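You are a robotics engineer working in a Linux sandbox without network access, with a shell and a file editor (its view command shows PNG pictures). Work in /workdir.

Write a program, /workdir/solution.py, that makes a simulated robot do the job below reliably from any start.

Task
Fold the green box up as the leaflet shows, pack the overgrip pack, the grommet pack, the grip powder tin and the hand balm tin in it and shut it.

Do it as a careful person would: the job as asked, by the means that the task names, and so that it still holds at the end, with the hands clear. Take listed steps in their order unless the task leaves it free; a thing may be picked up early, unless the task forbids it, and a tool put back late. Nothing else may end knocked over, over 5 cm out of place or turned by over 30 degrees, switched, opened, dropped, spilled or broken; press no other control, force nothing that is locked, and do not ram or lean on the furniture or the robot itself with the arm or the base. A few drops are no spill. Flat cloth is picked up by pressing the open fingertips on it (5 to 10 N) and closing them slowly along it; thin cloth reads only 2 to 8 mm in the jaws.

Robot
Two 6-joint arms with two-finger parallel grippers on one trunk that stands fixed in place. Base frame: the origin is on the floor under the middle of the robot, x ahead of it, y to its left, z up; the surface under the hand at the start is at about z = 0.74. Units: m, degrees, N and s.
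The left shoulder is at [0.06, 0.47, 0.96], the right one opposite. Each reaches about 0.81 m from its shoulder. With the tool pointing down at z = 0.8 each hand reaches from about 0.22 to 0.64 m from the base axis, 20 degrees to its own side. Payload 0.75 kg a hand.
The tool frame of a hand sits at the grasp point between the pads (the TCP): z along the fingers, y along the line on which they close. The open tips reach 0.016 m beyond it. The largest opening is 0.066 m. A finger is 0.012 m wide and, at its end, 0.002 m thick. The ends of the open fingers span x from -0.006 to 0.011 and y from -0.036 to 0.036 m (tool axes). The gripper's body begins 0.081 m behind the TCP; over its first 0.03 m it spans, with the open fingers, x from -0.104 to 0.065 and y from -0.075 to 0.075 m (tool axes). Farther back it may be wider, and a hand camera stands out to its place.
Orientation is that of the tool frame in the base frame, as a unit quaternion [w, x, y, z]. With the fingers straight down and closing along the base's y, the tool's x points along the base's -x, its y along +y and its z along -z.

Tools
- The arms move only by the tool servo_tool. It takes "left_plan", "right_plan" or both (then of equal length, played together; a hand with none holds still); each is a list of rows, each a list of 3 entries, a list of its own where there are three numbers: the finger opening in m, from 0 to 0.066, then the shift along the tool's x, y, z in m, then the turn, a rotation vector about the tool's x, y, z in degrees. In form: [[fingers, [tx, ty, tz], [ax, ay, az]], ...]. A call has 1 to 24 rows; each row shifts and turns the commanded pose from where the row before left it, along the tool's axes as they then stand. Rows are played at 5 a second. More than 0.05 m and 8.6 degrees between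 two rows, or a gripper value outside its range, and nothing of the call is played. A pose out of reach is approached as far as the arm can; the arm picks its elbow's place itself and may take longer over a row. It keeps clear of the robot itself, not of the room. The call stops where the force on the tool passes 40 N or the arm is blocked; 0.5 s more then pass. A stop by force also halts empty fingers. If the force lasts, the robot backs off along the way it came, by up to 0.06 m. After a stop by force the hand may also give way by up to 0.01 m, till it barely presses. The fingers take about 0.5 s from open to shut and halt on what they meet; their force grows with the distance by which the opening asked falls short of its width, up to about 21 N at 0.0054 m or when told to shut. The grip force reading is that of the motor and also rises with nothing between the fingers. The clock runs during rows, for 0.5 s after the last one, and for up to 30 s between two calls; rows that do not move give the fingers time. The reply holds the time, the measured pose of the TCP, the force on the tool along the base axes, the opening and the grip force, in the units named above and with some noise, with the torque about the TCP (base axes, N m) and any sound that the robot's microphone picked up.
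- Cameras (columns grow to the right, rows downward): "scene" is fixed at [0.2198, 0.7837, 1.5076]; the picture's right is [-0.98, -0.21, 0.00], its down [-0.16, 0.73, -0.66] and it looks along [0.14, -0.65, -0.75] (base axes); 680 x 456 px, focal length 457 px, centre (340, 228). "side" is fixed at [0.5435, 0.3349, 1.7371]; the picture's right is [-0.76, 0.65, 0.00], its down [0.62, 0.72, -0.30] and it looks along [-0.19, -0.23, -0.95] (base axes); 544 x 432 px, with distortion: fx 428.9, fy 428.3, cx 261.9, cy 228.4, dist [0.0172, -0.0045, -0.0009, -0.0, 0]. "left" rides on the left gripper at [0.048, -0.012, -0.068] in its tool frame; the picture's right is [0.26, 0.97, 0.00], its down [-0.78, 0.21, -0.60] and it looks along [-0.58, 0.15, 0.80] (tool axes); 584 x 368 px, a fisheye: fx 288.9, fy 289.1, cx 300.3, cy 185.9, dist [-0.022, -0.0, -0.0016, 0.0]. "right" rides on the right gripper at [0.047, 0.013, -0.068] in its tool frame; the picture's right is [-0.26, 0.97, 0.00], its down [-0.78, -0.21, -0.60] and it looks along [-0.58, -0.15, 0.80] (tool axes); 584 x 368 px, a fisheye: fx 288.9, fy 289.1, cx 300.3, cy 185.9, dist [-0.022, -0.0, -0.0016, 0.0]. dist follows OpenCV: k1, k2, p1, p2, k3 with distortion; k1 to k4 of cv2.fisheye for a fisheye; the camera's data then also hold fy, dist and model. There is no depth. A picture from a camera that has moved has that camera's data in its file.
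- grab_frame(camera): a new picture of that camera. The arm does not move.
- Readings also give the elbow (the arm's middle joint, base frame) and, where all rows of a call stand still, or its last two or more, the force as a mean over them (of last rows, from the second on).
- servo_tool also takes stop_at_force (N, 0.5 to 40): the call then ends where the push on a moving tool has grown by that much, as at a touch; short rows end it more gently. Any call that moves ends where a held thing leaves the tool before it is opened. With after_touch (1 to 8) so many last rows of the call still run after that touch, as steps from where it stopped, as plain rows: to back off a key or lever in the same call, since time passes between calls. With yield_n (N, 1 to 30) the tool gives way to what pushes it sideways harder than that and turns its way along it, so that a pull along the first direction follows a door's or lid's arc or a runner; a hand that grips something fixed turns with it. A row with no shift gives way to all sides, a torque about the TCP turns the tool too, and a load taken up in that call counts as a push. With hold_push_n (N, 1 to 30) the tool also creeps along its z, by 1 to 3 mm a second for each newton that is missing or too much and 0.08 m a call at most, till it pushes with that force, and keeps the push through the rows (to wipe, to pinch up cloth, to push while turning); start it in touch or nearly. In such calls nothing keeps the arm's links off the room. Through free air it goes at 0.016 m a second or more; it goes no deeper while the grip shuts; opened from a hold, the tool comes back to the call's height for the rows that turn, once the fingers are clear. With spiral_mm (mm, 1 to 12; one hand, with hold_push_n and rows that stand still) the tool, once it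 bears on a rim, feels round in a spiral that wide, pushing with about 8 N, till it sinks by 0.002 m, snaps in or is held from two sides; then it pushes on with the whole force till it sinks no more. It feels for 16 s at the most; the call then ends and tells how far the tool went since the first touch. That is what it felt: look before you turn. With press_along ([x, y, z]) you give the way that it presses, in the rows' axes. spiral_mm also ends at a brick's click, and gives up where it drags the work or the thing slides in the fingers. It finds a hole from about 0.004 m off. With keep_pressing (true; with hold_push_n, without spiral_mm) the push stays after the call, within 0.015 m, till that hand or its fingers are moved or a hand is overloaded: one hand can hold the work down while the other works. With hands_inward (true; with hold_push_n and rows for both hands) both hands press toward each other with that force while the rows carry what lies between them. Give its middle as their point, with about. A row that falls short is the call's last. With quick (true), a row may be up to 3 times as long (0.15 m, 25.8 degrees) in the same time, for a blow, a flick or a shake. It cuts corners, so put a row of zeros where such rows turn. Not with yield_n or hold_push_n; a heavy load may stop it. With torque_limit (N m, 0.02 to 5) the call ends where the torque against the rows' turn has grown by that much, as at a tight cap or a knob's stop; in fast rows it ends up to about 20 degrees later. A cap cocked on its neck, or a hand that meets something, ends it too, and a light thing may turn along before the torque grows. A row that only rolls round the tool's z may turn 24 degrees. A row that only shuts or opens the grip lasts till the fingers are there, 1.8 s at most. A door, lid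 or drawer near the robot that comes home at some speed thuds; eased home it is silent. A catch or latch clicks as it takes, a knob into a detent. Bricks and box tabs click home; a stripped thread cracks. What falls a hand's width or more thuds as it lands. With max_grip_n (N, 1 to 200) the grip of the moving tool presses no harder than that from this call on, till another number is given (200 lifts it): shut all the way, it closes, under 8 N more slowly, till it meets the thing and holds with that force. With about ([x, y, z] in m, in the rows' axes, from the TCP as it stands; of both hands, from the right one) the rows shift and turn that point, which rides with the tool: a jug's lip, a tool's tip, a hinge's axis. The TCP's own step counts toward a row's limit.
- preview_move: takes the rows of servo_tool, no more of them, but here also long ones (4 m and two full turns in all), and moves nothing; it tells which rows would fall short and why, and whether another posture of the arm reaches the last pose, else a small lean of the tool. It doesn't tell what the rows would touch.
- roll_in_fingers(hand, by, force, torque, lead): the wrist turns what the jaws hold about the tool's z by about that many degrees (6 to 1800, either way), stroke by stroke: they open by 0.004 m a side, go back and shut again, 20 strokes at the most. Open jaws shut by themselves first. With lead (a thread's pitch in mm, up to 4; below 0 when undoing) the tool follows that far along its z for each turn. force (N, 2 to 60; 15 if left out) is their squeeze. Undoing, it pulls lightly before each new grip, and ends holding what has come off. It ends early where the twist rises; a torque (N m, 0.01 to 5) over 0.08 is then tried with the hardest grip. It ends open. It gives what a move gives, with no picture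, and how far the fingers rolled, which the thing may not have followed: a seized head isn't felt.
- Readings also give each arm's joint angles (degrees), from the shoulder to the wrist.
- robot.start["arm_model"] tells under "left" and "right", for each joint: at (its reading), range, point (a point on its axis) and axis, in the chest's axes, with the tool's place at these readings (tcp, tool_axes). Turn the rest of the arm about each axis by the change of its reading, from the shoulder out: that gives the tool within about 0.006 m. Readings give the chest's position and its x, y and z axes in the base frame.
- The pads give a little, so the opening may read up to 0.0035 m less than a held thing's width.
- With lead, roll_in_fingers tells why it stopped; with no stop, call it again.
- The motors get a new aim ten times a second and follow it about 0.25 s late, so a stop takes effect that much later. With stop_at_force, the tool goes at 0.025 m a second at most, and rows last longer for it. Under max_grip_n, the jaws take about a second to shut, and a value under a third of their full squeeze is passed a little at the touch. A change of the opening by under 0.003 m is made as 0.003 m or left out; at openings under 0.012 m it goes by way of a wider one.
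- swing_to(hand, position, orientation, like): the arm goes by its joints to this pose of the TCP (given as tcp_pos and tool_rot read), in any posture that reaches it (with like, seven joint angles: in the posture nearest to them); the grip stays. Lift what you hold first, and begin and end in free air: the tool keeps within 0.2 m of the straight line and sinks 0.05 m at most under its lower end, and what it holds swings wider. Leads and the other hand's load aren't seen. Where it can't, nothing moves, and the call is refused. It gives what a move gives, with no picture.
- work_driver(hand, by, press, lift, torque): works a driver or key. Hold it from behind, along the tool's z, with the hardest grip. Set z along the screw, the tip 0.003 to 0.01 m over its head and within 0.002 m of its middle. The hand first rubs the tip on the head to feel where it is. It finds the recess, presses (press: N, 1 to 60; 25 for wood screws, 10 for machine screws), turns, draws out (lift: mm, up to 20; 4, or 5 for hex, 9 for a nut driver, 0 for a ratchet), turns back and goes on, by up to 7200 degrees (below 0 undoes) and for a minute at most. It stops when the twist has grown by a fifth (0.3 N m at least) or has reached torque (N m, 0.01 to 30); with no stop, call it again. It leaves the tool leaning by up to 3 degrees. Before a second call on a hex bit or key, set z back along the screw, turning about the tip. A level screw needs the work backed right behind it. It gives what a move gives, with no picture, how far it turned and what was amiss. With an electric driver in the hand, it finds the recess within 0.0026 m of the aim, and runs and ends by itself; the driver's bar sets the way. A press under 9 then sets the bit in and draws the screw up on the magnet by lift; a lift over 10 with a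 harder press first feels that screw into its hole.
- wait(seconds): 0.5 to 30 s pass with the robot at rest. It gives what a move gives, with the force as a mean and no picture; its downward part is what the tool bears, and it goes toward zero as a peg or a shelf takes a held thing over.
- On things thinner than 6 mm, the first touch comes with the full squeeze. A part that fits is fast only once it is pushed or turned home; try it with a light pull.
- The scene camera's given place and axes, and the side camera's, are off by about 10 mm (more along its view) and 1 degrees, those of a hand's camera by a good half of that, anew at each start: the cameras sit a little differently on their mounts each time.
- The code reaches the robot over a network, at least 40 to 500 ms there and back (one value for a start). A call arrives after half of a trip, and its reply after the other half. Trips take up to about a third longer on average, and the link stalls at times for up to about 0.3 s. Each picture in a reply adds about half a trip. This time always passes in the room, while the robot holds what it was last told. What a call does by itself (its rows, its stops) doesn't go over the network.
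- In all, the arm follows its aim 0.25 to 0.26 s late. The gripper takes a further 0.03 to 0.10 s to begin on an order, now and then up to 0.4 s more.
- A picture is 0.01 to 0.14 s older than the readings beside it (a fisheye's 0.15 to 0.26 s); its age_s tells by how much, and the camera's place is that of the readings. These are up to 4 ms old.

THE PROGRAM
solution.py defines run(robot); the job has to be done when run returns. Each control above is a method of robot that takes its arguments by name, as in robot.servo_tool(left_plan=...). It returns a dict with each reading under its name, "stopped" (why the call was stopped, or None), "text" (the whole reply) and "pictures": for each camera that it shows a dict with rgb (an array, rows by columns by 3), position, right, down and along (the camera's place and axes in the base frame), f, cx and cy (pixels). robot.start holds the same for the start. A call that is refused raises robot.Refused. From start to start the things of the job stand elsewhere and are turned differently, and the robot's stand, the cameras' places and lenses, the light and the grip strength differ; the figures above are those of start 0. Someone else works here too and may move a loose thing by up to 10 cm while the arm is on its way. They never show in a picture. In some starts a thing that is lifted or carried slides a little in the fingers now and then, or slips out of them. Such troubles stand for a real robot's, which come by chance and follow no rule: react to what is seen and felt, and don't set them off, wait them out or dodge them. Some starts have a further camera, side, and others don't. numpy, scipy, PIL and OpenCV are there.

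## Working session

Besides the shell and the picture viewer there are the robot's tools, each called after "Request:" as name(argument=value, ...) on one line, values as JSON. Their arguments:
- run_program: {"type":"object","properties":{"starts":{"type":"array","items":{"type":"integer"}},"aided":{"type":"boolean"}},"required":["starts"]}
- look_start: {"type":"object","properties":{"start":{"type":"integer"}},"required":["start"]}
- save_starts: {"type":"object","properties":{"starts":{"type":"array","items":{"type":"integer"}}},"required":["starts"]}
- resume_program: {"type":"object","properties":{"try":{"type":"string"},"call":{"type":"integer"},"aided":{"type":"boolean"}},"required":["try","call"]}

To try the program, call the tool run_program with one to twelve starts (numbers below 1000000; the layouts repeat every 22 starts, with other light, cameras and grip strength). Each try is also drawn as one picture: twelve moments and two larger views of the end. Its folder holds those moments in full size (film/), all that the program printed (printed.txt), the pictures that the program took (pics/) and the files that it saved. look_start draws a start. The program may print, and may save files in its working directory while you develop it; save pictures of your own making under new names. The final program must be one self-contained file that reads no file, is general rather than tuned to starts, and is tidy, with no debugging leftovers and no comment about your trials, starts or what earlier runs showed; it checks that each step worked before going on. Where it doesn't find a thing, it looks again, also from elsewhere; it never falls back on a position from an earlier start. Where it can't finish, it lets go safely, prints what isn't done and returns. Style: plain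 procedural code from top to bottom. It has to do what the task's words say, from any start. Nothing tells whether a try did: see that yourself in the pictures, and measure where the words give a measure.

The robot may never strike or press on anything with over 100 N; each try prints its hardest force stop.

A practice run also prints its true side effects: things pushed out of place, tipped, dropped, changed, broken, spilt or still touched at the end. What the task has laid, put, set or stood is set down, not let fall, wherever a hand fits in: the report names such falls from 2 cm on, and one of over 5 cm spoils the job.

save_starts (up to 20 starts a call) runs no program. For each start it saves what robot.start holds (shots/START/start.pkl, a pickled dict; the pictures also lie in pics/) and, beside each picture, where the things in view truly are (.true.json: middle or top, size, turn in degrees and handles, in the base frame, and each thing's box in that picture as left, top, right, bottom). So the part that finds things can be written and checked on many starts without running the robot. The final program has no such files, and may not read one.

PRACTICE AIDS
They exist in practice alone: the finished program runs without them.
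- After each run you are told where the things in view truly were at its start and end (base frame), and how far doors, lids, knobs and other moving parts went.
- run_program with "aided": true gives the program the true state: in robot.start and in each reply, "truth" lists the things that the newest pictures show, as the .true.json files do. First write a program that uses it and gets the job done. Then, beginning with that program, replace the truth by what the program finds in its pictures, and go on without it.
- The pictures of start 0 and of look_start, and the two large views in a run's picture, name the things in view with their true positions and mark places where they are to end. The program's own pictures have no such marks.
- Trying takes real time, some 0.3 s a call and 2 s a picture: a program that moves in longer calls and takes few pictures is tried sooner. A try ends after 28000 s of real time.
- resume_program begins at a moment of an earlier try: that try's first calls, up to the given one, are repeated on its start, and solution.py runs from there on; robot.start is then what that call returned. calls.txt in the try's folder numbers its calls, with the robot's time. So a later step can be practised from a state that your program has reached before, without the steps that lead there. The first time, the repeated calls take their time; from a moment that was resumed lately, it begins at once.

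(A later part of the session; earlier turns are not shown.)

```bash
cd /workdir; mkdir -p v; cat > summ.py <<'E'
import json,pickle,glob,numpy as np
for s in range(24):
    d=pickle.load(open(f'shots/{s}/start.pkl','rb'))
    T={}
    for f in glob.glob(f'shots/{s}/pics/*.true.json'):
        for t in json.load(open(f))['things']: T[t['name']]=t
    print(s,list(d['pictures']), 'L',d['left_tcp_pos'],'R',d['right_tcp_pos'], 'chest',d['chest position'])
    for n in T:
        t=T[n]
        if 'moves' not in t: print('    ',n,t.get('centre',t.get('top')),t.get('size'),t.get('yaw'),t.get('foot_top_z'))
    print('    ',[n for n in T if 'moves' in T[n]])
    for c in ('scene','side'):
        if c in d['pictures']:
            p=d['pictures'][c]; print('    ',c,p['position'],p['along'],p['f'],p['rgb'].shape,p.get('model'))
E
python3 summ.py; python3 -c "
import importlib
for m in ['numpy','scipy','cv2','PIL','mujoco','torch','sklearn','numba','matplotlib','skimage']:
    try: print(m, importlib.import_module(m).__version__)
    except Exception as e: print(m,'no')
"; which gcc g++ cc
```

```text
0 ['scene', 'right', 'left', 'side'] L [0.3389, 0.1036, 1.032] R [0.3255, -0.1373, 1.0321] chest [-0.0001, 0.0001, 0.9599]
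     green box [0.35, 0.233, 0.741] [0.173, 0.153, 0.003] -27.0 [0.74, 0.743]
     overgrip pack [0.346, -0.09, 0.758] [0.056, 0.04, 0.021] -2.0 [0.748, 0.769]
     green box inside [0.35, 0.234, 0.743] [0.146, 0.116] -27.0 None
     grommet pack [0.426, -0.092, 0.758] [0.047, 0.035, 0.02] -2.0 [0.748, 0.768]
     grip powder tin [0.342, -0.195, 0.758] [0.044, 0.044, 0.02] -2.0 [0.748, 0.768]
     hand balm tin [0.422, -0.197, 0.758] [0.04, 0.04, 0.02] -2.0 [0.748, 0.768]
     goods board [0.383, -0.146, 0.746] [0.15, 0.24, 0.012] -2.0 [0.74, 0.752]
     box leaflet [0.64, 0.123, 0.873] [0.42, 0.193, 0.265] -102.0 [0.74, 1.005]
     ['green box front wall', 'green box wall top', 'green box right front ear', 'green box inner wall', 'green box right side', 'green box left front ear', 'green box left side', 'green box back wall']
     scene [0.2198 0.7837 1.5076] [ 0.1395 -0.6451 -0.7512] 457.1 (456, 680, 3) None
     side [0.5435 0.3349 1.7371] [-0.1945 -0.2258 -0.9546] 428.9 (432, 544, 3) radial
1 ['scene', 'right', 'left', 'side'] L [0.3531, 0.0236, 0.9869] R [0.3927, -0.386, 1.0036] chest [0.0001, 0.0001, 0.9599]
     green box [0.375, 0.03, 0.741] [0.173, 0.153, 0.003] 4.0 [0.74, 0.743]
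     overgrip pack [0.418, -0.375, 0.758] [0.056, 0.04, 0.021] 148.0 [0.748, 0.769]
     green box inside [0.374, 0.032, 0.743] [0.146, 0.116] 4.0 None
     grommet pack [0.35, -0.332, 0.758] [0.047, 0.035, 0.02] 148.0 [0.748, 0.768]
     grip powder tin [0.475, -0.287, 0.758] [0.044, 0.044, 0.02] 148.0 [0.748, 0.768]
     hand balm tin [0.407, -0.244, 0.758] [0.04, 0.04, 0.02] 148.0 [0.748, 0.768]
     goods board [0.415, -0.308, 0.746] [0.15, 0.24, 0.012] 148.0 [0.74, 0.752]
     ['green box left side', 'green box front wall', 'green box back wall', 'green box wall top', 'green box left front ear', 'green box right side', 'green box left back ear', 'green box inner wall', 'green box right front ear']
     scene [-0.0088 -1.0572  1.5075] [ 0.314   0.7895 -0.5274] 626.4 (456, 680, 3) None
     side [ 0.1097 -0.0773  1.7726] [ 0.2577  0.0141 -0.9661] 531.7 (432, 544, 3) radial
2 ['scene', 'right', 'left', 'side'] L [0.3344, 0.2516, 1.0661] R [0.3518, -0.0382, 1.0246] chest [-0.0001, 0.0, 0.9599]
     green box [0.409, 0.314, 0.741] [0.173, 0.153, 0.003] 8.0 [0.74, 0.743]
     overgrip pack [0.39, -0.138, 0.758] [0.056, 0.04, 0.021] 153.0 [0.748, 0.769]
     green box inside [0.409, 0.316, 0.743] [0.146, 0.116] 8.0 None
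     grommet pack [0.318, -0.102, 0.758] [0.047, 0.035, 0.02] 153.0 [0.748, 0.768]
     grip powder tin [0.439, -0.045, 0.758] [0.044, 0.044, 0.02] 153.0 [0.748, 0.768]
     hand balm tin [0.367, -0.009, 0.758] [0.04, 0.04, 0.02] 153.0 [0.748, 0.768]
     goods board [0.38, -0.072, 0.746] [0.15, 0.24, 0.012] 153.0 [0.74, 0.752]
     ['green box left side', 'green box left front ear', 'green box front wall', 'green box wall top', 'green box inner wall', 'green box left back ear', 'green box back wall', 'green box right side', 'green box right front ear']
     scene [-0.0622 -0.1884  1.5634] [ 0.4669  0.4136 -0.7816] 548.2 (456, 680, 3) None
     side [0.0621 0.3999 2.1   ] [ 0.1926 -0.1519 -0.9694] 605.1 (432, 544, 3) radial
3 ['scene', 'right', 'left', 'side'] L [0.3507, 0.0482, 1.0035] R [0.3873, -0.3263, 1.0429] chest [-0.0001, 0.0001, 0.9602]
     green box [0.34, 0.171, 0.741] [0.173, 0.153, 0.003] -3.0 [0.74, 0.743]
     overgrip pack [0.483, -0.219, 0.758] [0.056, 0.04, 0.021] -129.0 [0.748, 0.769]
     green box inside [0.34, 0.172, 0.743] [0.146, 0.116] -3.0 None
     grommet pack [0.432, -0.281, 0.758] [0.047, 0.035, 0.02] -129.0 [0.748, 0.768]
     grip powder tin [0.404, -0.151, 0.758] [0.044, 0.044, 0.02] -129.0 [0.748, 0.768]
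     hand balm tin [0.353, -0.213, 0.758] [0.04, 0.04, 0.02] -129.0 [0.748, 0.768]
     goods board [0.417, -0.214, 0.746] [0.15, 0.24, 0.012] -129.0 [0.74, 0.752]
     ['green box wall top', 'green box front wall', 'green box inner wall', 'green box right front ear', 'green box left front ear', 'green box right side', 'green box left side', 'green box back wall', 'green box right back ear']
     scene [ 0.6953 -0.5229  1.4388] [-0.4139  0.5814 -0.7004] 484.9 (456, 680, 3) None
     side [ 0.1137 -0.0726  1.7569] [ 0.2532  0.0833 -0.9638] 498.6 (432, 544, 3) radial
4 ['scene', 'right', 'left', 'side'] L [0.3959, 0.3034, 1.0312] R [0.2777, -0.0839, 1.074] chest [0.0001, -0.0, 0.96]
     green box [0.35, 0.266, 0.741] [0.173, 0.153, 0.003] 9.0 [0.74, 0.743]
     overgrip pack [0.391, -0.137, 0.758] [0.056, 0.04, 0.021] -170.0 [0.748, 0.769]
     green box inside [0.35, 0.268, 0.743] [0.146, 0.116] 9.0 None
     grommet pack [0.312, -0.151, 0.758] [0.047, 0.035, 0.02] -170.0 [0.748, 0.768]
     grip powder tin [0.375, -0.033, 0.758] [0.044, 0.044, 0.02] -170.0 [0.748, 0.768]
     hand balm tin [0.297, -0.047, 0.758] [0.04, 0.04, 0.02] -170.0 [0.748, 0.768]
     goods board [0.344, -0.089, 0.746] [0.15, 0.24, 0.012] -170.0 [0.74, 0.752]
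     ['green box right side', 'green box back wall', 'green box right back ear', 'green box front wall', 'green box right front ear', 'green box left side', 'green box wall top', 'green box lid', 'green box left back ear']
     scene [0.2428 0.8192 1.5372] [ 0.1711 -0.6133 -0.7711] 408.9 (456, 680, 3) None
     side [0.0751 0.2917 2.1073] [ 0.2081 -0.0951 -0.9735] 605.1 (432, 544, 3) radial
5 ['scene', 'right', 'left', 'side'] L [0.3504, 0.2294, 1.0649] R [0.357, -0.678, 1.0014] chest [-0.0, 0.0003, 0.9601]
     green box [0.482, 0.248, 0.741] [0.173, 0.153, 0.003] 5.0 [0.74, 0.743]
     overgrip pack [0.579, -0.022, 0.758] [0.056, 0.04, 0.021] -86.0 [0.748, 0.769]
     green box inside [0.482, 0.249, 0.743] [0.146, 0.116] 5.0 None
     grommet pack [0.584, -0.101, 0.758] [0.047, 0.035, 0.02] -86.0 [0.748, 0.768]
     grip powder tin [0.474, -0.026, 0.758] [0.044, 0.044, 0.02] -86.0 [0.748, 0.768]
     hand balm tin [0.479, -0.106, 0.758] [0.04, 0.04, 0.02] -86.0 [0.748, 0.768]
     ['green box left side', 'green box left front ear', 'green box left back ear', 'green box front wall', 'green box back wall', 'green box wall top', 'green box inner wall', 'green box left lid wing', 'green box right side', 'green box lid']
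     scene [-0.115  -0.8116  2.0067] [ 0.3849  0.4774 -0.7899] 626.4 (456, 680, 3) None
     side [ 0.1461 -0.0655  1.9644] [ 0.2585  0.1624 -0.9523] 605.1 (432, 544, 3) radial
6 ['scene', 'right', 'left', 'side'] L [0.3162, 0.1601, 1.0691] R [0.308, -0.1756, 1.0626] chest [-0.0002, -0.0002, 0.9601]
     green box [0.374, 0.199, 0.741] [0.173, 0.153, 0.003] 10.0 [0.74, 0.743]
     overgrip pack [0.413, -0.219, 0.758] [0.056, 0.04, 0.021] 180.0 [0.748, 0.769]
     green box inside [0.374, 0.201, 0.743] [0.146, 0.116] 10.0 None
     grommet pack [0.333, -0.219, 0.758] [0.047, 0.035, 0.02] 180.0 [0.748, 0.768]
     grip powder tin [0.415, -0.114, 0.758] [0.044, 0.044, 0.02] 180.0 [0.748, 0.768]
     hand balm tin [0.335, -0.114, 0.758] [0.04, 0.04, 0.02] 180.0 [0.748, 0.768]
     goods board [0.375, -0.164, 0.746] [0.15, 0.24, 0.012] 180.0 [0.74, 0.752]
     ['green box left side', 'green box left front ear', 'green box front wall', 'green box wall top', 'green box left back ear', 'green box inner wall', 'green box back wall', 'green box right side', 'green box right front ear']
     scene [-0.3475  0.4836  1.9222] [ 0.5091 -0.3168 -0.8003] 626.4 (456, 680, 3) None
     side [0.0347 0.0145 1.7947] [ 0.3333  0.0625 -0.9407] 497.3 (432, 544, 3) radial
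7 ['scene', 'right', 'left', 'side'] L [0.3147, 0.163, 1.0623] R [0.3471, -0.0703, 1.0123] chest [0.0001, -0.0, 0.9601]
     green box [0.358, 0.238, 0.741] [0.173, 0.153, 0.003] -7.0 [0.74, 0.743]
     overgrip pack [0.419, -0.044, 0.758] [0.056, 0.04, 0.021] -65.0 [0.748, 0.769]
     green box inside [0.358, 0.24, 0.743] [0.146, 0.116] -7.0 None
     grommet pack [0.454, -0.116, 0.758] [0.047, 0.035, 0.02] -65.0 [0.748, 0.768]
     grip powder tin [0.324, -0.087, 0.758] [0.044, 0.044, 0.02] -65.0 [0.748, 0.768]
     hand balm tin [0.358, -0.159, 0.758] [0.04, 0.04, 0.02] -65.0 [0.748, 0.768]
     goods board [0.386, -0.102, 0.746] [0.15, 0.24, 0.012] -65.0 [0.74, 0.752]
     ['green box inner wall', 'green box wall top', 'green box front wall', 'green box left front ear', 'green box left side', 'green box right front ear', 'green box right side', 'green box back wall', 'green box left back ear']
     scene [ 0.076  -0.2383  1.6067] [ 0.2885  0.4031 -0.8685] 510.0 (456, 680, 3) None
     side [0.616  0.483  2.0624] [-0.2183 -0.2713 -0.9374] 580.2 (432, 544, 3) radial
8 ['scene', 'right', 'left', 'side'] L [0.3706, 0.1948, 1.0027] R [0.2757, -0.0918, 1.0581] chest [0.0001, 0.0001, 0.96]
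     green box [0.438, 0.248, 0.741] [0.173, 0.153, 0.003] -18.0 [0.74, 0.743]
     overgrip pack [0.357, -0.071, 0.758] [0.056, 0.04, 0.021] -25.0 [0.748, 0.769]
     green box inside [0.439, 0.249, 0.743] [0.146, 0.116] -18.0 None
     grommet pack [0.43, -0.104, 0.758] [0.047, 0.035, 0.02] -25.0 [0.748, 0.768]
     grip powder tin [0.311, -0.165, 0.758] [0.044, 0.044, 0.02] -25.0 [0.748, 0.768]
     hand balm tin [0.384, -0.199, 0.758] [0.04, 0.04, 0.02] -25.0 [0.748, 0.768]
     goods board [0.369, -0.137, 0.746] [0.15, 0.24, 0.012] -25.0 [0.74, 0.752]
     ['green box front wall', 'green box left front ear', 'green box wall top', 'green box left side', 'green box inner wall', 'green box right front ear', 'green box right side', 'green box back wall', 'green box left back ear']
     scene [ 0.691  -0.3259  1.5738] [-0.3532  0.4836 -0.8009] 510.1 (456, 680, 3) None
     side [0.1054 0.4488 2.0702] [ 0.2003 -0.2374 -0.9505] 605.1 (432, 544, 3) radial
9 ['scene', 'right', 'left', 'side'] L [0.2887, -0.0227, 0.9454] R [0.4033, -0.398, 0.9997] chest [0.0, -0.0, 0.96]
     green box [0.366, 0.074, 0.741] [0.173, 0.153, 0.003] 22.0 [0.74, 0.743]
     overgrip pack [0.386, -0.213, 0.758] [0.056, 0.04, 0.021] -83.0 [0.748, 0.769]
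     green box inside [0.366, 0.075, 0.743] [0.146, 0.116] 22.0 None
     grommet pack [0.396, -0.292, 0.758] [0.047, 0.035, 0.02] -83.0 [0.748, 0.768]
     grip powder tin [0.282, -0.224, 0.758] [0.044, 0.044, 0.02] -83.0 [0.748, 0.768]
     hand balm tin [0.291, -0.303, 0.758] [0.04, 0.04, 0.02] -83.0 [0.748, 0.768]
     goods board [0.336, -0.257, 0.746] [0.15, 0.24, 0.012] -83.0 [0.74, 0.752]
     ['green box left front ear', 'green box left side', 'green box front wall', 'green box wall top', 'green box inner wall', 'green box left back ear', 'green box back wall', 'green box right front ear', 'green box right side']
     scene [0.1847 0.6537 1.5068] [ 0.1545 -0.6482 -0.7456] 421.5 (456, 680, 3) None
     side [ 0.0649 -0.2599  1.7316] [ 0.2854  0.1746 -0.9424] 440.7 (432, 544, 3) radial
10 ['scene', 'right', 'left', 'side'] L [0.4397, 0.2259, 0.9699] R [0.3905, -0.1498, 0.9699] chest [0.0001, -0.0, 0.96]
     green box [0.402, 0.231, 0.741] [0.173, 0.153, 0.003] 23.0 [0.74, 0.743]
     overgrip pack [0.436, -0.191, 0.758] [0.056, 0.04, 0.021] 94.0 [0.748, 0.769]
     green box inside [0.402, 0.233, 0.743] [0.146, 0.116] 23.0 None
     grommet pack [0.43, -0.111, 0.758] [0.047, 0.035, 0.02] 94.0 [0.748, 0.768]
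     grip powder tin [0.541, -0.185, 0.758] [0.044, 0.044, 0.02] 94.0 [0.748, 0.768]
     hand balm tin [0.535, -0.105, 0.758] [0.04, 0.04, 0.02] 94.0 [0.748, 0.768]
     goods board [0.488, -0.149, 0.746] [0.15, 0.24, 0.012] 94.0 [0.74, 0.752]
     ['green box right side', 'green box front wall', 'green box wall top', 'green box right front ear', 'green box back wall', 'green box inner wall', 'green box left side', 'green box right back ear', 'green box left front ear']
     scene [-0.011  -0.2434  1.6054] [ 0.4578  0.4397 -0.7728] 588.3 (456, 680, 3) None
     side [ 0.4057 -0.0737  2.1553] [-0.0199  0.1699 -0.9853] 605.1 (432, 544, 3) radial
11 ['scene', 'right', 'left', 'side'] L [0.3382, 0.1065, 1.0455] R [0.3764, -0.1802, 0.9796] chest [0.0001, 0.0002, 0.9599]
     green box [0.373, 0.183, 0.741] [0.173, 0.153, 0.003] 0.0 [0.74, 0.743]
     overgrip pack [0.4, -0.089, 0.758] [0.056, 0.04, 0.021] 4.0 [0.748, 0.769]
     green box inside [0.373, 0.185, 0.743] [0.146, 0.116] 0.0 None
     grommet pack [0.48, -0.083, 0.758] [0.047, 0.035, 0.02] 4.0 [0.748, 0.768]
     grip powder tin [0.406, -0.194, 0.758] [0.044, 0.044, 0.02] 4.0 [0.748, 0.768]
     hand balm tin [0.486, -0.188, 0.758] [0.04, 0.04, 0.02] 4.0 [0.748, 0.768]
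     goods board [0.442, -0.141, 0.746] [0.15, 0.24, 0.012] 4.0 [0.74, 0.752]
     ['green box inner wall', 'green box front wall', 'green box wall top', 'green box left front ear', 'green box left side', 'green box right front ear', 'green box right side', 'green box back wall', 'green box left back ear']
     scene [0.2071 0.7071 1.583 ] [ 0.2473 -0.5177 -0.8191] 509.1 (456, 680, 3) None
     side [0.082  0.1032 1.7579] [ 0.3304  0.0321 -0.9433] 598.3 (432, 544, 3) radial
12 ['scene', 'right', 'left', 'side'] L [0.3862, 0.1605, 0.9683] R [0.3169, -0.1586, 1.0736] chest [-0.0002, 0.0001, 0.9601]
     green box [0.463, 0.155, 0.741] [0.173, 0.153, 0.003] 16.0 [0.74, 0.743]
     overgrip pack [0.544, -0.098, 0.758] [0.056, 0.04, 0.021] -82.0 [0.748, 0.769]
     green box inside [0.462, 0.156, 0.743] [0.146, 0.116] 16.0 None
     grommet pack [0.555, -0.178, 0.758] [0.047, 0.035, 0.02] -82.0 [0.748, 0.768]
     grip powder tin [0.44, -0.111, 0.758] [0.044, 0.044, 0.02] -82.0 [0.748, 0.768]
     hand balm tin [0.451, -0.19, 0.758] [0.04, 0.04, 0.02] -82.0 [0.748, 0.768]
     ['green box left side', 'green box left back ear', 'green box back wall', 'green box left front ear', 'green box front wall', 'green box wall top', 'green box left lid wing', 'green box right side', 'green box lid', 'green box right back ear']
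     scene [ 0.2755 -0.8661  1.6533] [ 0.1911  0.7362 -0.6492] 626.4 (456, 680, 3) None
     side [0.2822 0.0045 1.7867] [ 0.1411  0.046  -0.9889] 470.1 (432, 544, 3) radial
13 ['scene', 'right', 'left', 'side'] L [0.3404, 0.0956, 0.9729] R [0.3245, -0.1415, 1.0206] chest [0.0002, 0.0, 0.96]
     green box [0.311, 0.163, 0.741] [0.173, 0.153, 0.003] 20.0 [0.74, 0.743]
     overgrip pack [0.397, -0.21, 0.758] [0.056, 0.04, 0.021] -159.0 [0.748, 0.769]
     green box inside [0.31, 0.165, 0.743] [0.146, 0.116] 20.0 None
     grommet pack [0.323, -0.238, 0.758] [0.047, 0.035, 0.02] -159.0 [0.748, 0.768]
     grip powder tin [0.362, -0.111, 0.758] [0.044, 0.044, 0.02] -159.0 [0.748, 0.768]
     hand balm tin [0.287, -0.14, 0.758] [0.04, 0.04, 0.02] -159.0 [0.748, 0.768]
     goods board [0.342, -0.172, 0.746] [0.15, 0.24, 0.012] -159.0 [0.74, 0.752]
     ['green box front wall', 'green box wall top', 'green box inner wall', 'green box right front ear', 'green box left front ear', 'green box right side', 'green box left side', 'green box back wall', 'green box right back ear']
     scene [0.6383 0.687  1.4878] [-0.3336 -0.5874 -0.7373] 623.7 (456, 680, 3) None
     side [1.3690e-01 7.0000e-04 1.7757e+00] [ 0.1532  0.0826 -0.9847] 426.1 (432, 544, 3) radial
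14 ['scene', 'right', 'left', 'side'] L [0.3383, 0.1044, 1.0113] R [0.4298, -0.3168, 0.9768] chest [-0.0001, -0.0, 0.96]
     green box [0.373, 0.14, 0.741] [0.173, 0.153, 0.003] 31.0 [0.74, 0.743]
     overgrip pack [0.417, -0.149, 0.758] [0.056, 0.04, 0.021] -76.0 [0.748, 0.769]
     green box inside [0.372, 0.141, 0.743] [0.146, 0.116] 31.0 None
     grommet pack [0.436, -0.227, 0.758] [0.047, 0.035, 0.02] -76.0 [0.748, 0.768]
     grip powder tin [0.315, -0.172, 0.758] [0.044, 0.044, 0.02] -76.0 [0.748, 0.768]
     hand balm tin [0.334, -0.25, 0.758] [0.04, 0.04, 0.02] -76.0 [0.748, 0.768]
     goods board [0.373, -0.199, 0.746] [0.15, 0.24, 0.012] -76.0 [0.74, 0.752]
     red t-shirt [0.617, -0.344, 0.772] None None None
     ['green box left side', 'green box left front ear', 'green box front wall', 'green box left back ear', 'green box back wall', 'green box wall top', 'green box inner wall', 'green box right side']
     scene [ 0.7892 -0.5435  1.4106] [-0.4123  0.6608 -0.6272] 574.6 (456, 680, 3) None
     side [0.1041 0.0503 1.787 ] [ 0.2544 -0.0376 -0.9664] 605.1 (432, 544, 3) radial
15 ['scene', 'right', 'left', 'side'] L [0.2785, 0.0809, 1.0536] R [0.3717, -0.192, 1.0013] chest [0.0, 0.0001, 0.96]
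     green box [0.402, 0.158, 0.741] [0.173, 0.153, 0.003] 29.0 [0.74, 0.743]
     overgrip pack [0.31, -0.195, 0.758] [0.056, 0.04, 0.021] 95.0 [0.748, 0.769]
     green box inside [0.401, 0.16, 0.743] [0.146, 0.116] 29.0 None
     grommet pack [0.303, -0.115, 0.758] [0.047, 0.035, 0.02] 95.0 [0.748, 0.768]
     grip powder tin [0.415, -0.187, 0.758] [0.044, 0.044, 0.02] 95.0 [0.748, 0.768]
     hand balm tin [0.408, -0.107, 0.758] [0.04, 0.04, 0.02] 95.0 [0.748, 0.768]
     goods board [0.362, -0.152, 0.746] [0.15, 0.24, 0.012] 95.0 [0.74, 0.752]
     red t-shirt [0.617, -0.344, 0.772] None None None
     ['green box left side', 'green box left front ear', 'green box left back ear', 'green box inner wall', 'green box front wall', 'green box back wall', 'green box wall top', 'green box left lid wing']
     scene [0.3095 0.7833 1.5153] [ 0.0654 -0.6617 -0.7469] 492.0 (456, 680, 3) None
     side [0.1605 0.0133 1.7916] [ 0.1928 -0.0127 -0.9812] 547.7 (432, 544, 3) radial
16 ['scene', 'right', 'left', 'side'] L [0.3446, 0.0818, 1.0139] R [0.3723, -0.3049, 1.0655] chest [0.0, -0.0, 0.96]
     green box [0.437, 0.128, 0.741] [0.173, 0.153, 0.003] 19.0 [0.74, 0.743]
     overgrip pack [0.36, -0.214, 0.758] [0.056, 0.04, 0.021] 8.0 [0.748, 0.769]
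     green box inside [0.436, 0.13, 0.743] [0.146, 0.116] 19.0 None
     grommet pack [0.439, -0.203, 0.758] [0.047, 0.035, 0.02] 8.0 [0.748, 0.768]
     grip powder tin [0.373, -0.319, 0.758] [0.044, 0.044, 0.02] 8.0 [0.748, 0.768]
     hand balm tin [0.452, -0.307, 0.758] [0.04, 0.04, 0.02] 8.0 [0.748, 0.768]
     goods board [0.406, -0.263, 0.746] [0.15, 0.24, 0.012] 8.0 [0.74, 0.752]
     ['green box left side', 'green box left front ear', 'green box left back ear', 'green box front wall', 'green box wall top', 'green box back wall', 'green box inner wall', 'green box right side', 'green box left lid wing']
     scene [-0.3981 -0.4134  1.7229] [ 0.6417  0.3586 -0.678 ] 626.4 (456, 680, 3) None
     side [ 0.1303 -0.0527  1.7619] [ 0.3374  0.081  -0.9379] 516.8 (432, 544, 3) radial
17 ['scene', 'right', 'left', 'side'] L [0.3727, 0.1904, 1.0204] R [0.3438, -0.0837, 0.9911] chest [-0.0001, 0.0001, 0.9599]
     green box [0.393, 0.269, 0.741] [0.173, 0.153, 0.003] 25.0 [0.74, 0.743]
     overgrip pack [0.364, -0.057, 0.758] [0.056, 0.04, 0.021] 5.0 [0.748, 0.769]
     green box inside [0.392, 0.271, 0.743] [0.146, 0.116] 25.0 None
     grommet pack [0.444, -0.049, 0.758] [0.047, 0.035, 0.02] 5.0 [0.748, 0.768]
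     grip powder tin [0.372, -0.161, 0.758] [0.044, 0.044, 0.02] 5.0 [0.748, 0.768]
     hand balm tin [0.452, -0.154, 0.758] [0.04, 0.04, 0.02] 5.0 [0.748, 0.768]
     goods board [0.407, -0.108, 0.746] [0.15, 0.24, 0.012] 5.0 [0.74, 0.752]
     ['green box left front ear', 'green box front wall', 'green box wall top', 'green box left side', 'green box inner wall', 'green box right front ear', 'green box left back ear', 'green box back wall', 'green box right side']
     scene [0.1269 0.7954 1.5518] [ 0.2662 -0.5341 -0.8024] 460.6 (456, 680, 3) None
     side [0.5802 0.3832 1.7944] [-0.2253 -0.1922 -0.9551] 449.6 (432, 544, 3) radial
18 ['scene', 'right', 'left', 'side'] L [0.2735, 0.0973, 1.0596] R [0.4433, -0.3212, 1.0417] chest [-0.0002, 0.0001, 0.96]
     green box [0.328, 0.17, 0.741] [0.173, 0.153, 0.003] -13.0 [0.74, 0.743]
     overgrip pack [0.546, -0.14, 0.758] [0.056, 0.04, 0.021] -101.0 [0.748, 0.769]
     green box inside [0.329, 0.171, 0.743] [0.146, 0.116] -13.0 None
     grommet pack [0.531, -0.219, 0.758] [0.047, 0.035, 0.02] -101.0 [0.748, 0.768]
     grip powder tin [0.444, -0.118, 0.758] [0.044, 0.044, 0.02] -101.0 [0.748, 0.768]
     hand balm tin [0.428, -0.197, 0.758] [0.04, 0.04, 0.02] -101.0 [0.748, 0.768]
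     goods board [0.485, -0.167, 0.746] [0.15, 0.24, 0.012] -101.0 [0.74, 0.752]
     red t-shirt [0.667, -0.394, 0.772] None None None
     ['green box front wall', 'green box wall top', 'green box left front ear', 'green box inner wall', 'green box left side', 'green box right front ear', 'green box right side', 'green box back wall']
     scene [-0.1567 -0.4467  1.399 ] [ 0.5676  0.5689 -0.5951] 626.4 (456, 680, 3) None
     side [0.0126 0.1677 1.7264] [ 0.3819 -0.1008 -0.9187] 513.0 (432, 544, 3) radial
19 ['scene', 'right', 'left', 'side'] L [0.3528, 0.0144, 0.9655] R [0.3704, -0.2884, 0.9872] chest [0.0, -0.0, 0.96]
     green box [0.356, 0.1, 0.741] [0.173, 0.153, 0.003] 16.0 [0.74, 0.743]
     overgrip pack [0.39, -0.296, 0.758] [0.056, 0.04, 0.021] -159.0 [0.748, 0.769]
     green box inside [0.355, 0.102, 0.743] [0.146, 0.116] 16.0 None
     grommet pack [0.316, -0.325, 0.758] [0.047, 0.035, 0.02] -159.0 [0.748, 0.768]
     grip powder tin [0.354, -0.198, 0.758] [0.044, 0.044, 0.02] -159.0 [0.748, 0.768]
     hand balm tin [0.279, -0.227, 0.758] [0.04, 0.04, 0.02] -159.0 [0.748, 0.768]
     goods board [0.335, -0.259, 0.746] [0.15, 0.24, 0.012] -159.0 [0.74, 0.752]
     ['green box front wall', 'green box wall top', 'green box inner wall', 'green box left front ear', 'green box left side', 'green box right front ear', 'green box right side', 'green box back wall', 'green box left back ear']
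     scene [ 0.1019 -1.0874  2.1612] [ 0.1413  0.6278 -0.7654] 626.4 (456, 680, 3) None
     side [-0.0907 -0.1562  2.1118] [ 0.2836  0.1388 -0.9489] 605.1 (432, 544, 3) radial
20 ['scene', 'right', 'left', 'side'] L [0.3356, 0.1127, 1.0157] R [0.3666, -0.2532, 1.0417] chest [-0.0, 0.0001, 0.96]
     green box [0.406, 0.143, 0.741] [0.173, 0.153, 0.003] 14.0 [0.74, 0.743]
     overgrip pack [0.295, -0.122, 0.758] [0.056, 0.04, 0.021] -4.0 [0.748, 0.769]
     green box inside [0.405, 0.145, 0.743] [0.146, 0.116] 14.0 None
     grommet pack [0.375, -0.127, 0.758] [0.047, 0.035, 0.02] -4.0 [0.748, 0.768]
     grip powder tin [0.286, -0.226, 0.758] [0.044, 0.044, 0.02] -4.0 [0.748, 0.768]
     hand balm tin [0.366, -0.232, 0.758] [0.04, 0.04, 0.02] -4.0 [0.748, 0.768]
     goods board [0.329, -0.179, 0.746] [0.15, 0.24, 0.012] -4.0 [0.74, 0.752]
     ['green box left side', 'green box left front ear', 'green box front wall', 'green box left back ear', 'green box back wall', 'green box wall top', 'green box inner wall', 'green box right side', 'green box right front ear']
     scene [-0.0166 -0.3824  1.4961] [ 0.4069  0.4624 -0.7878] 626.4 (456, 680, 3) None
     side [0.1618 0.1263 1.7447] [ 0.2244 -0.0802 -0.9712] 519.0 (432, 544, 3) radial
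21 ['scene', 'right', 'left', 'side'] L [0.3488, 0.0592, 0.9707] R [0.3462, -0.2356, 1.0762] chest [0.0001, 0.0001, 0.96]
     green box [0.317, 0.144, 0.741] [0.173, 0.153, 0.003] -12.0 [0.74, 0.743]
     overgrip pack [0.442, -0.254, 0.758] [0.056, 0.04, 0.021] -167.0 [0.748, 0.769]
     green box inside [0.317, 0.146, 0.743] [0.146, 0.116] -12.0 None
     grommet pack [0.364, -0.272, 0.758] [0.047, 0.035, 0.02] -167.0 [0.748, 0.768]
     grip powder tin [0.419, -0.151, 0.758] [0.044, 0.044, 0.02] -167.0 [0.748, 0.768]
     hand balm tin [0.341, -0.17, 0.758] [0.04, 0.04, 0.02] -167.0 [0.748, 0.768]
     ['green box front wall', 'green box right front ear', 'green box wall top', 'green box right side', 'green box inner wall', 'green box left front ear', 'green box left side', 'green box back wall', 'green box right back ear', 'green box left back ear']
     scene [0.8139 0.2376 1.6078] [-0.508  -0.1839 -0.8415] 473.9 (456, 680, 3) None
     side [0.1475 0.6809 1.5079] [ 0.2512 -0.6174 -0.7455] 406.7 (432, 544, 3) radial
22 ['scene', 'right', 'left', 'side'] L [0.3404, 0.0977, 1.0292] R [0.3247, -0.1394, 1.0149] chest [0.0002, -0.0, 0.9601]
     green box [0.35, 0.233, 0.741] [0.173, 0.153, 0.003] -27.0 [0.74, 0.743]
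     overgrip pack [0.346, -0.09, 0.758] [0.056, 0.04, 0.021] -2.0 [0.748, 0.769]
     green box inside [0.35, 0.234, 0.743] [0.146, 0.116] -27.0 None
     grommet pack [0.426, -0.092, 0.758] [0.047, 0.035, 0.02] -2.0 [0.748, 0.768]
     grip powder tin [0.342, -0.195, 0.758] [0.044, 0.044, 0.02] -2.0 [0.748, 0.768]
     hand balm tin [0.422, -0.197, 0.758] [0.04, 0.04, 0.02] -2.0 [0.748, 0.768]
     goods board [0.383, -0.146, 0.746] [0.15, 0.24, 0.012] -2.0 [0.74, 0.752]
     box leaflet [0.64, 0.123, 0.873] [0.42, 0.193, 0.265] -102.0 [0.74, 1.005]
     ['green box front wall', 'green box wall top', 'green box right front ear', 'green box inner wall', 'green box right side', 'green box left front ear', 'green box left side', 'green box back wall']
     scene [0.7572 0.4633 1.609 ] [-0.4227 -0.3364 -0.8415] 463.3 (456, 680, 3) None
     side [-0.6481 -0.5315  1.9851] [ 0.6176  0.3942 -0.6806] 605.1 (432, 544, 3) radial
23 ['scene', 'right', 'left', 'side'] L [0.2894, -0.0015, 0.9452] R [0.357, -0.3094, 1.0017] chest [-0.0, 0.0002, 0.96]
     green box [0.375, 0.03, 0.741] [0.173, 0.153, 0.003] 4.0 [0.74, 0.743]
     overgrip pack [0.418, -0.375, 0.758] [0.056, 0.04, 0.021] 148.0 [0.748, 0.769]
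     green box inside [0.374, 0.032, 0.743] [0.146, 0.116] 4.0 None
     grommet pack [0.35, -0.332, 0.758] [0.047, 0.035, 0.02] 148.0 [0.748, 0.768]
     grip powder tin [0.475, -0.287, 0.758] [0.044, 0.044, 0.02] 148.0 [0.748, 0.768]
     hand balm tin [0.408, -0.244, 0.758] [0.04, 0.04, 0.02] 148.0 [0.748, 0.768]
     goods board [0.415, -0.308, 0.746] [0.15, 0.24, 0.012] 148.0 [0.74, 0.752]
     ['green box left side', 'green box left front ear', 'green box front wall', 'green box left back ear', 'green box wall top', 'green box back wall', 'green box inner wall', 'green box right side', 'green box right front ear']
     scene [0.1648 0.6829 1.4201] [ 0.2552 -0.7038 -0.6629] 479.3 (456, 680, 3) None
     side [ 0.5092 -0.0404  1.7886] [-0.1973  0.0567 -0.9787] 483.2 (432, 544, 3) radial
numpy 2.3.5
scipy 1.16.1
cv2 4.12.0
PIL 12.3.0
mujoco 3.10.0
torch no
sklearn no
numba no
matplotlib no
skimage nowhich: no gcc in (/usr/local/sbin:/usr/local/bin:/usr/sbin:/usr/bin:/sbin:/bin)
which: no g++ in (/usr/local/sbin:/usr/local/bin:/usr/sbin:/usr/bin:/sbin:/bin)
which: no cc in (/usr/local/sbin:/usr/local/bin:/usr/sbin:/usr/bin:/sbin:/bin)
```

```bash
cd /workdir; python3 -c "
import cv2,numpy as np
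for name in ['scene']:
  for g in range(4):
    ims=[]
    for s in range(g*6,g*6+6):
        im=cv2.imread(f'shots/{s}/pics/000_{name}.png'); im=cv2.resize(im,(640,440)); cv2.putText(im,str(s),(10,30),0,1,(0,255,255),2); ims.append(im)
    cv2.imwrite(f'v/{name}{g}.png',np.vstack([np.hstack(ims[:3]),np.hstack(ims[3:])]))
"
```

```text
(no output)
```

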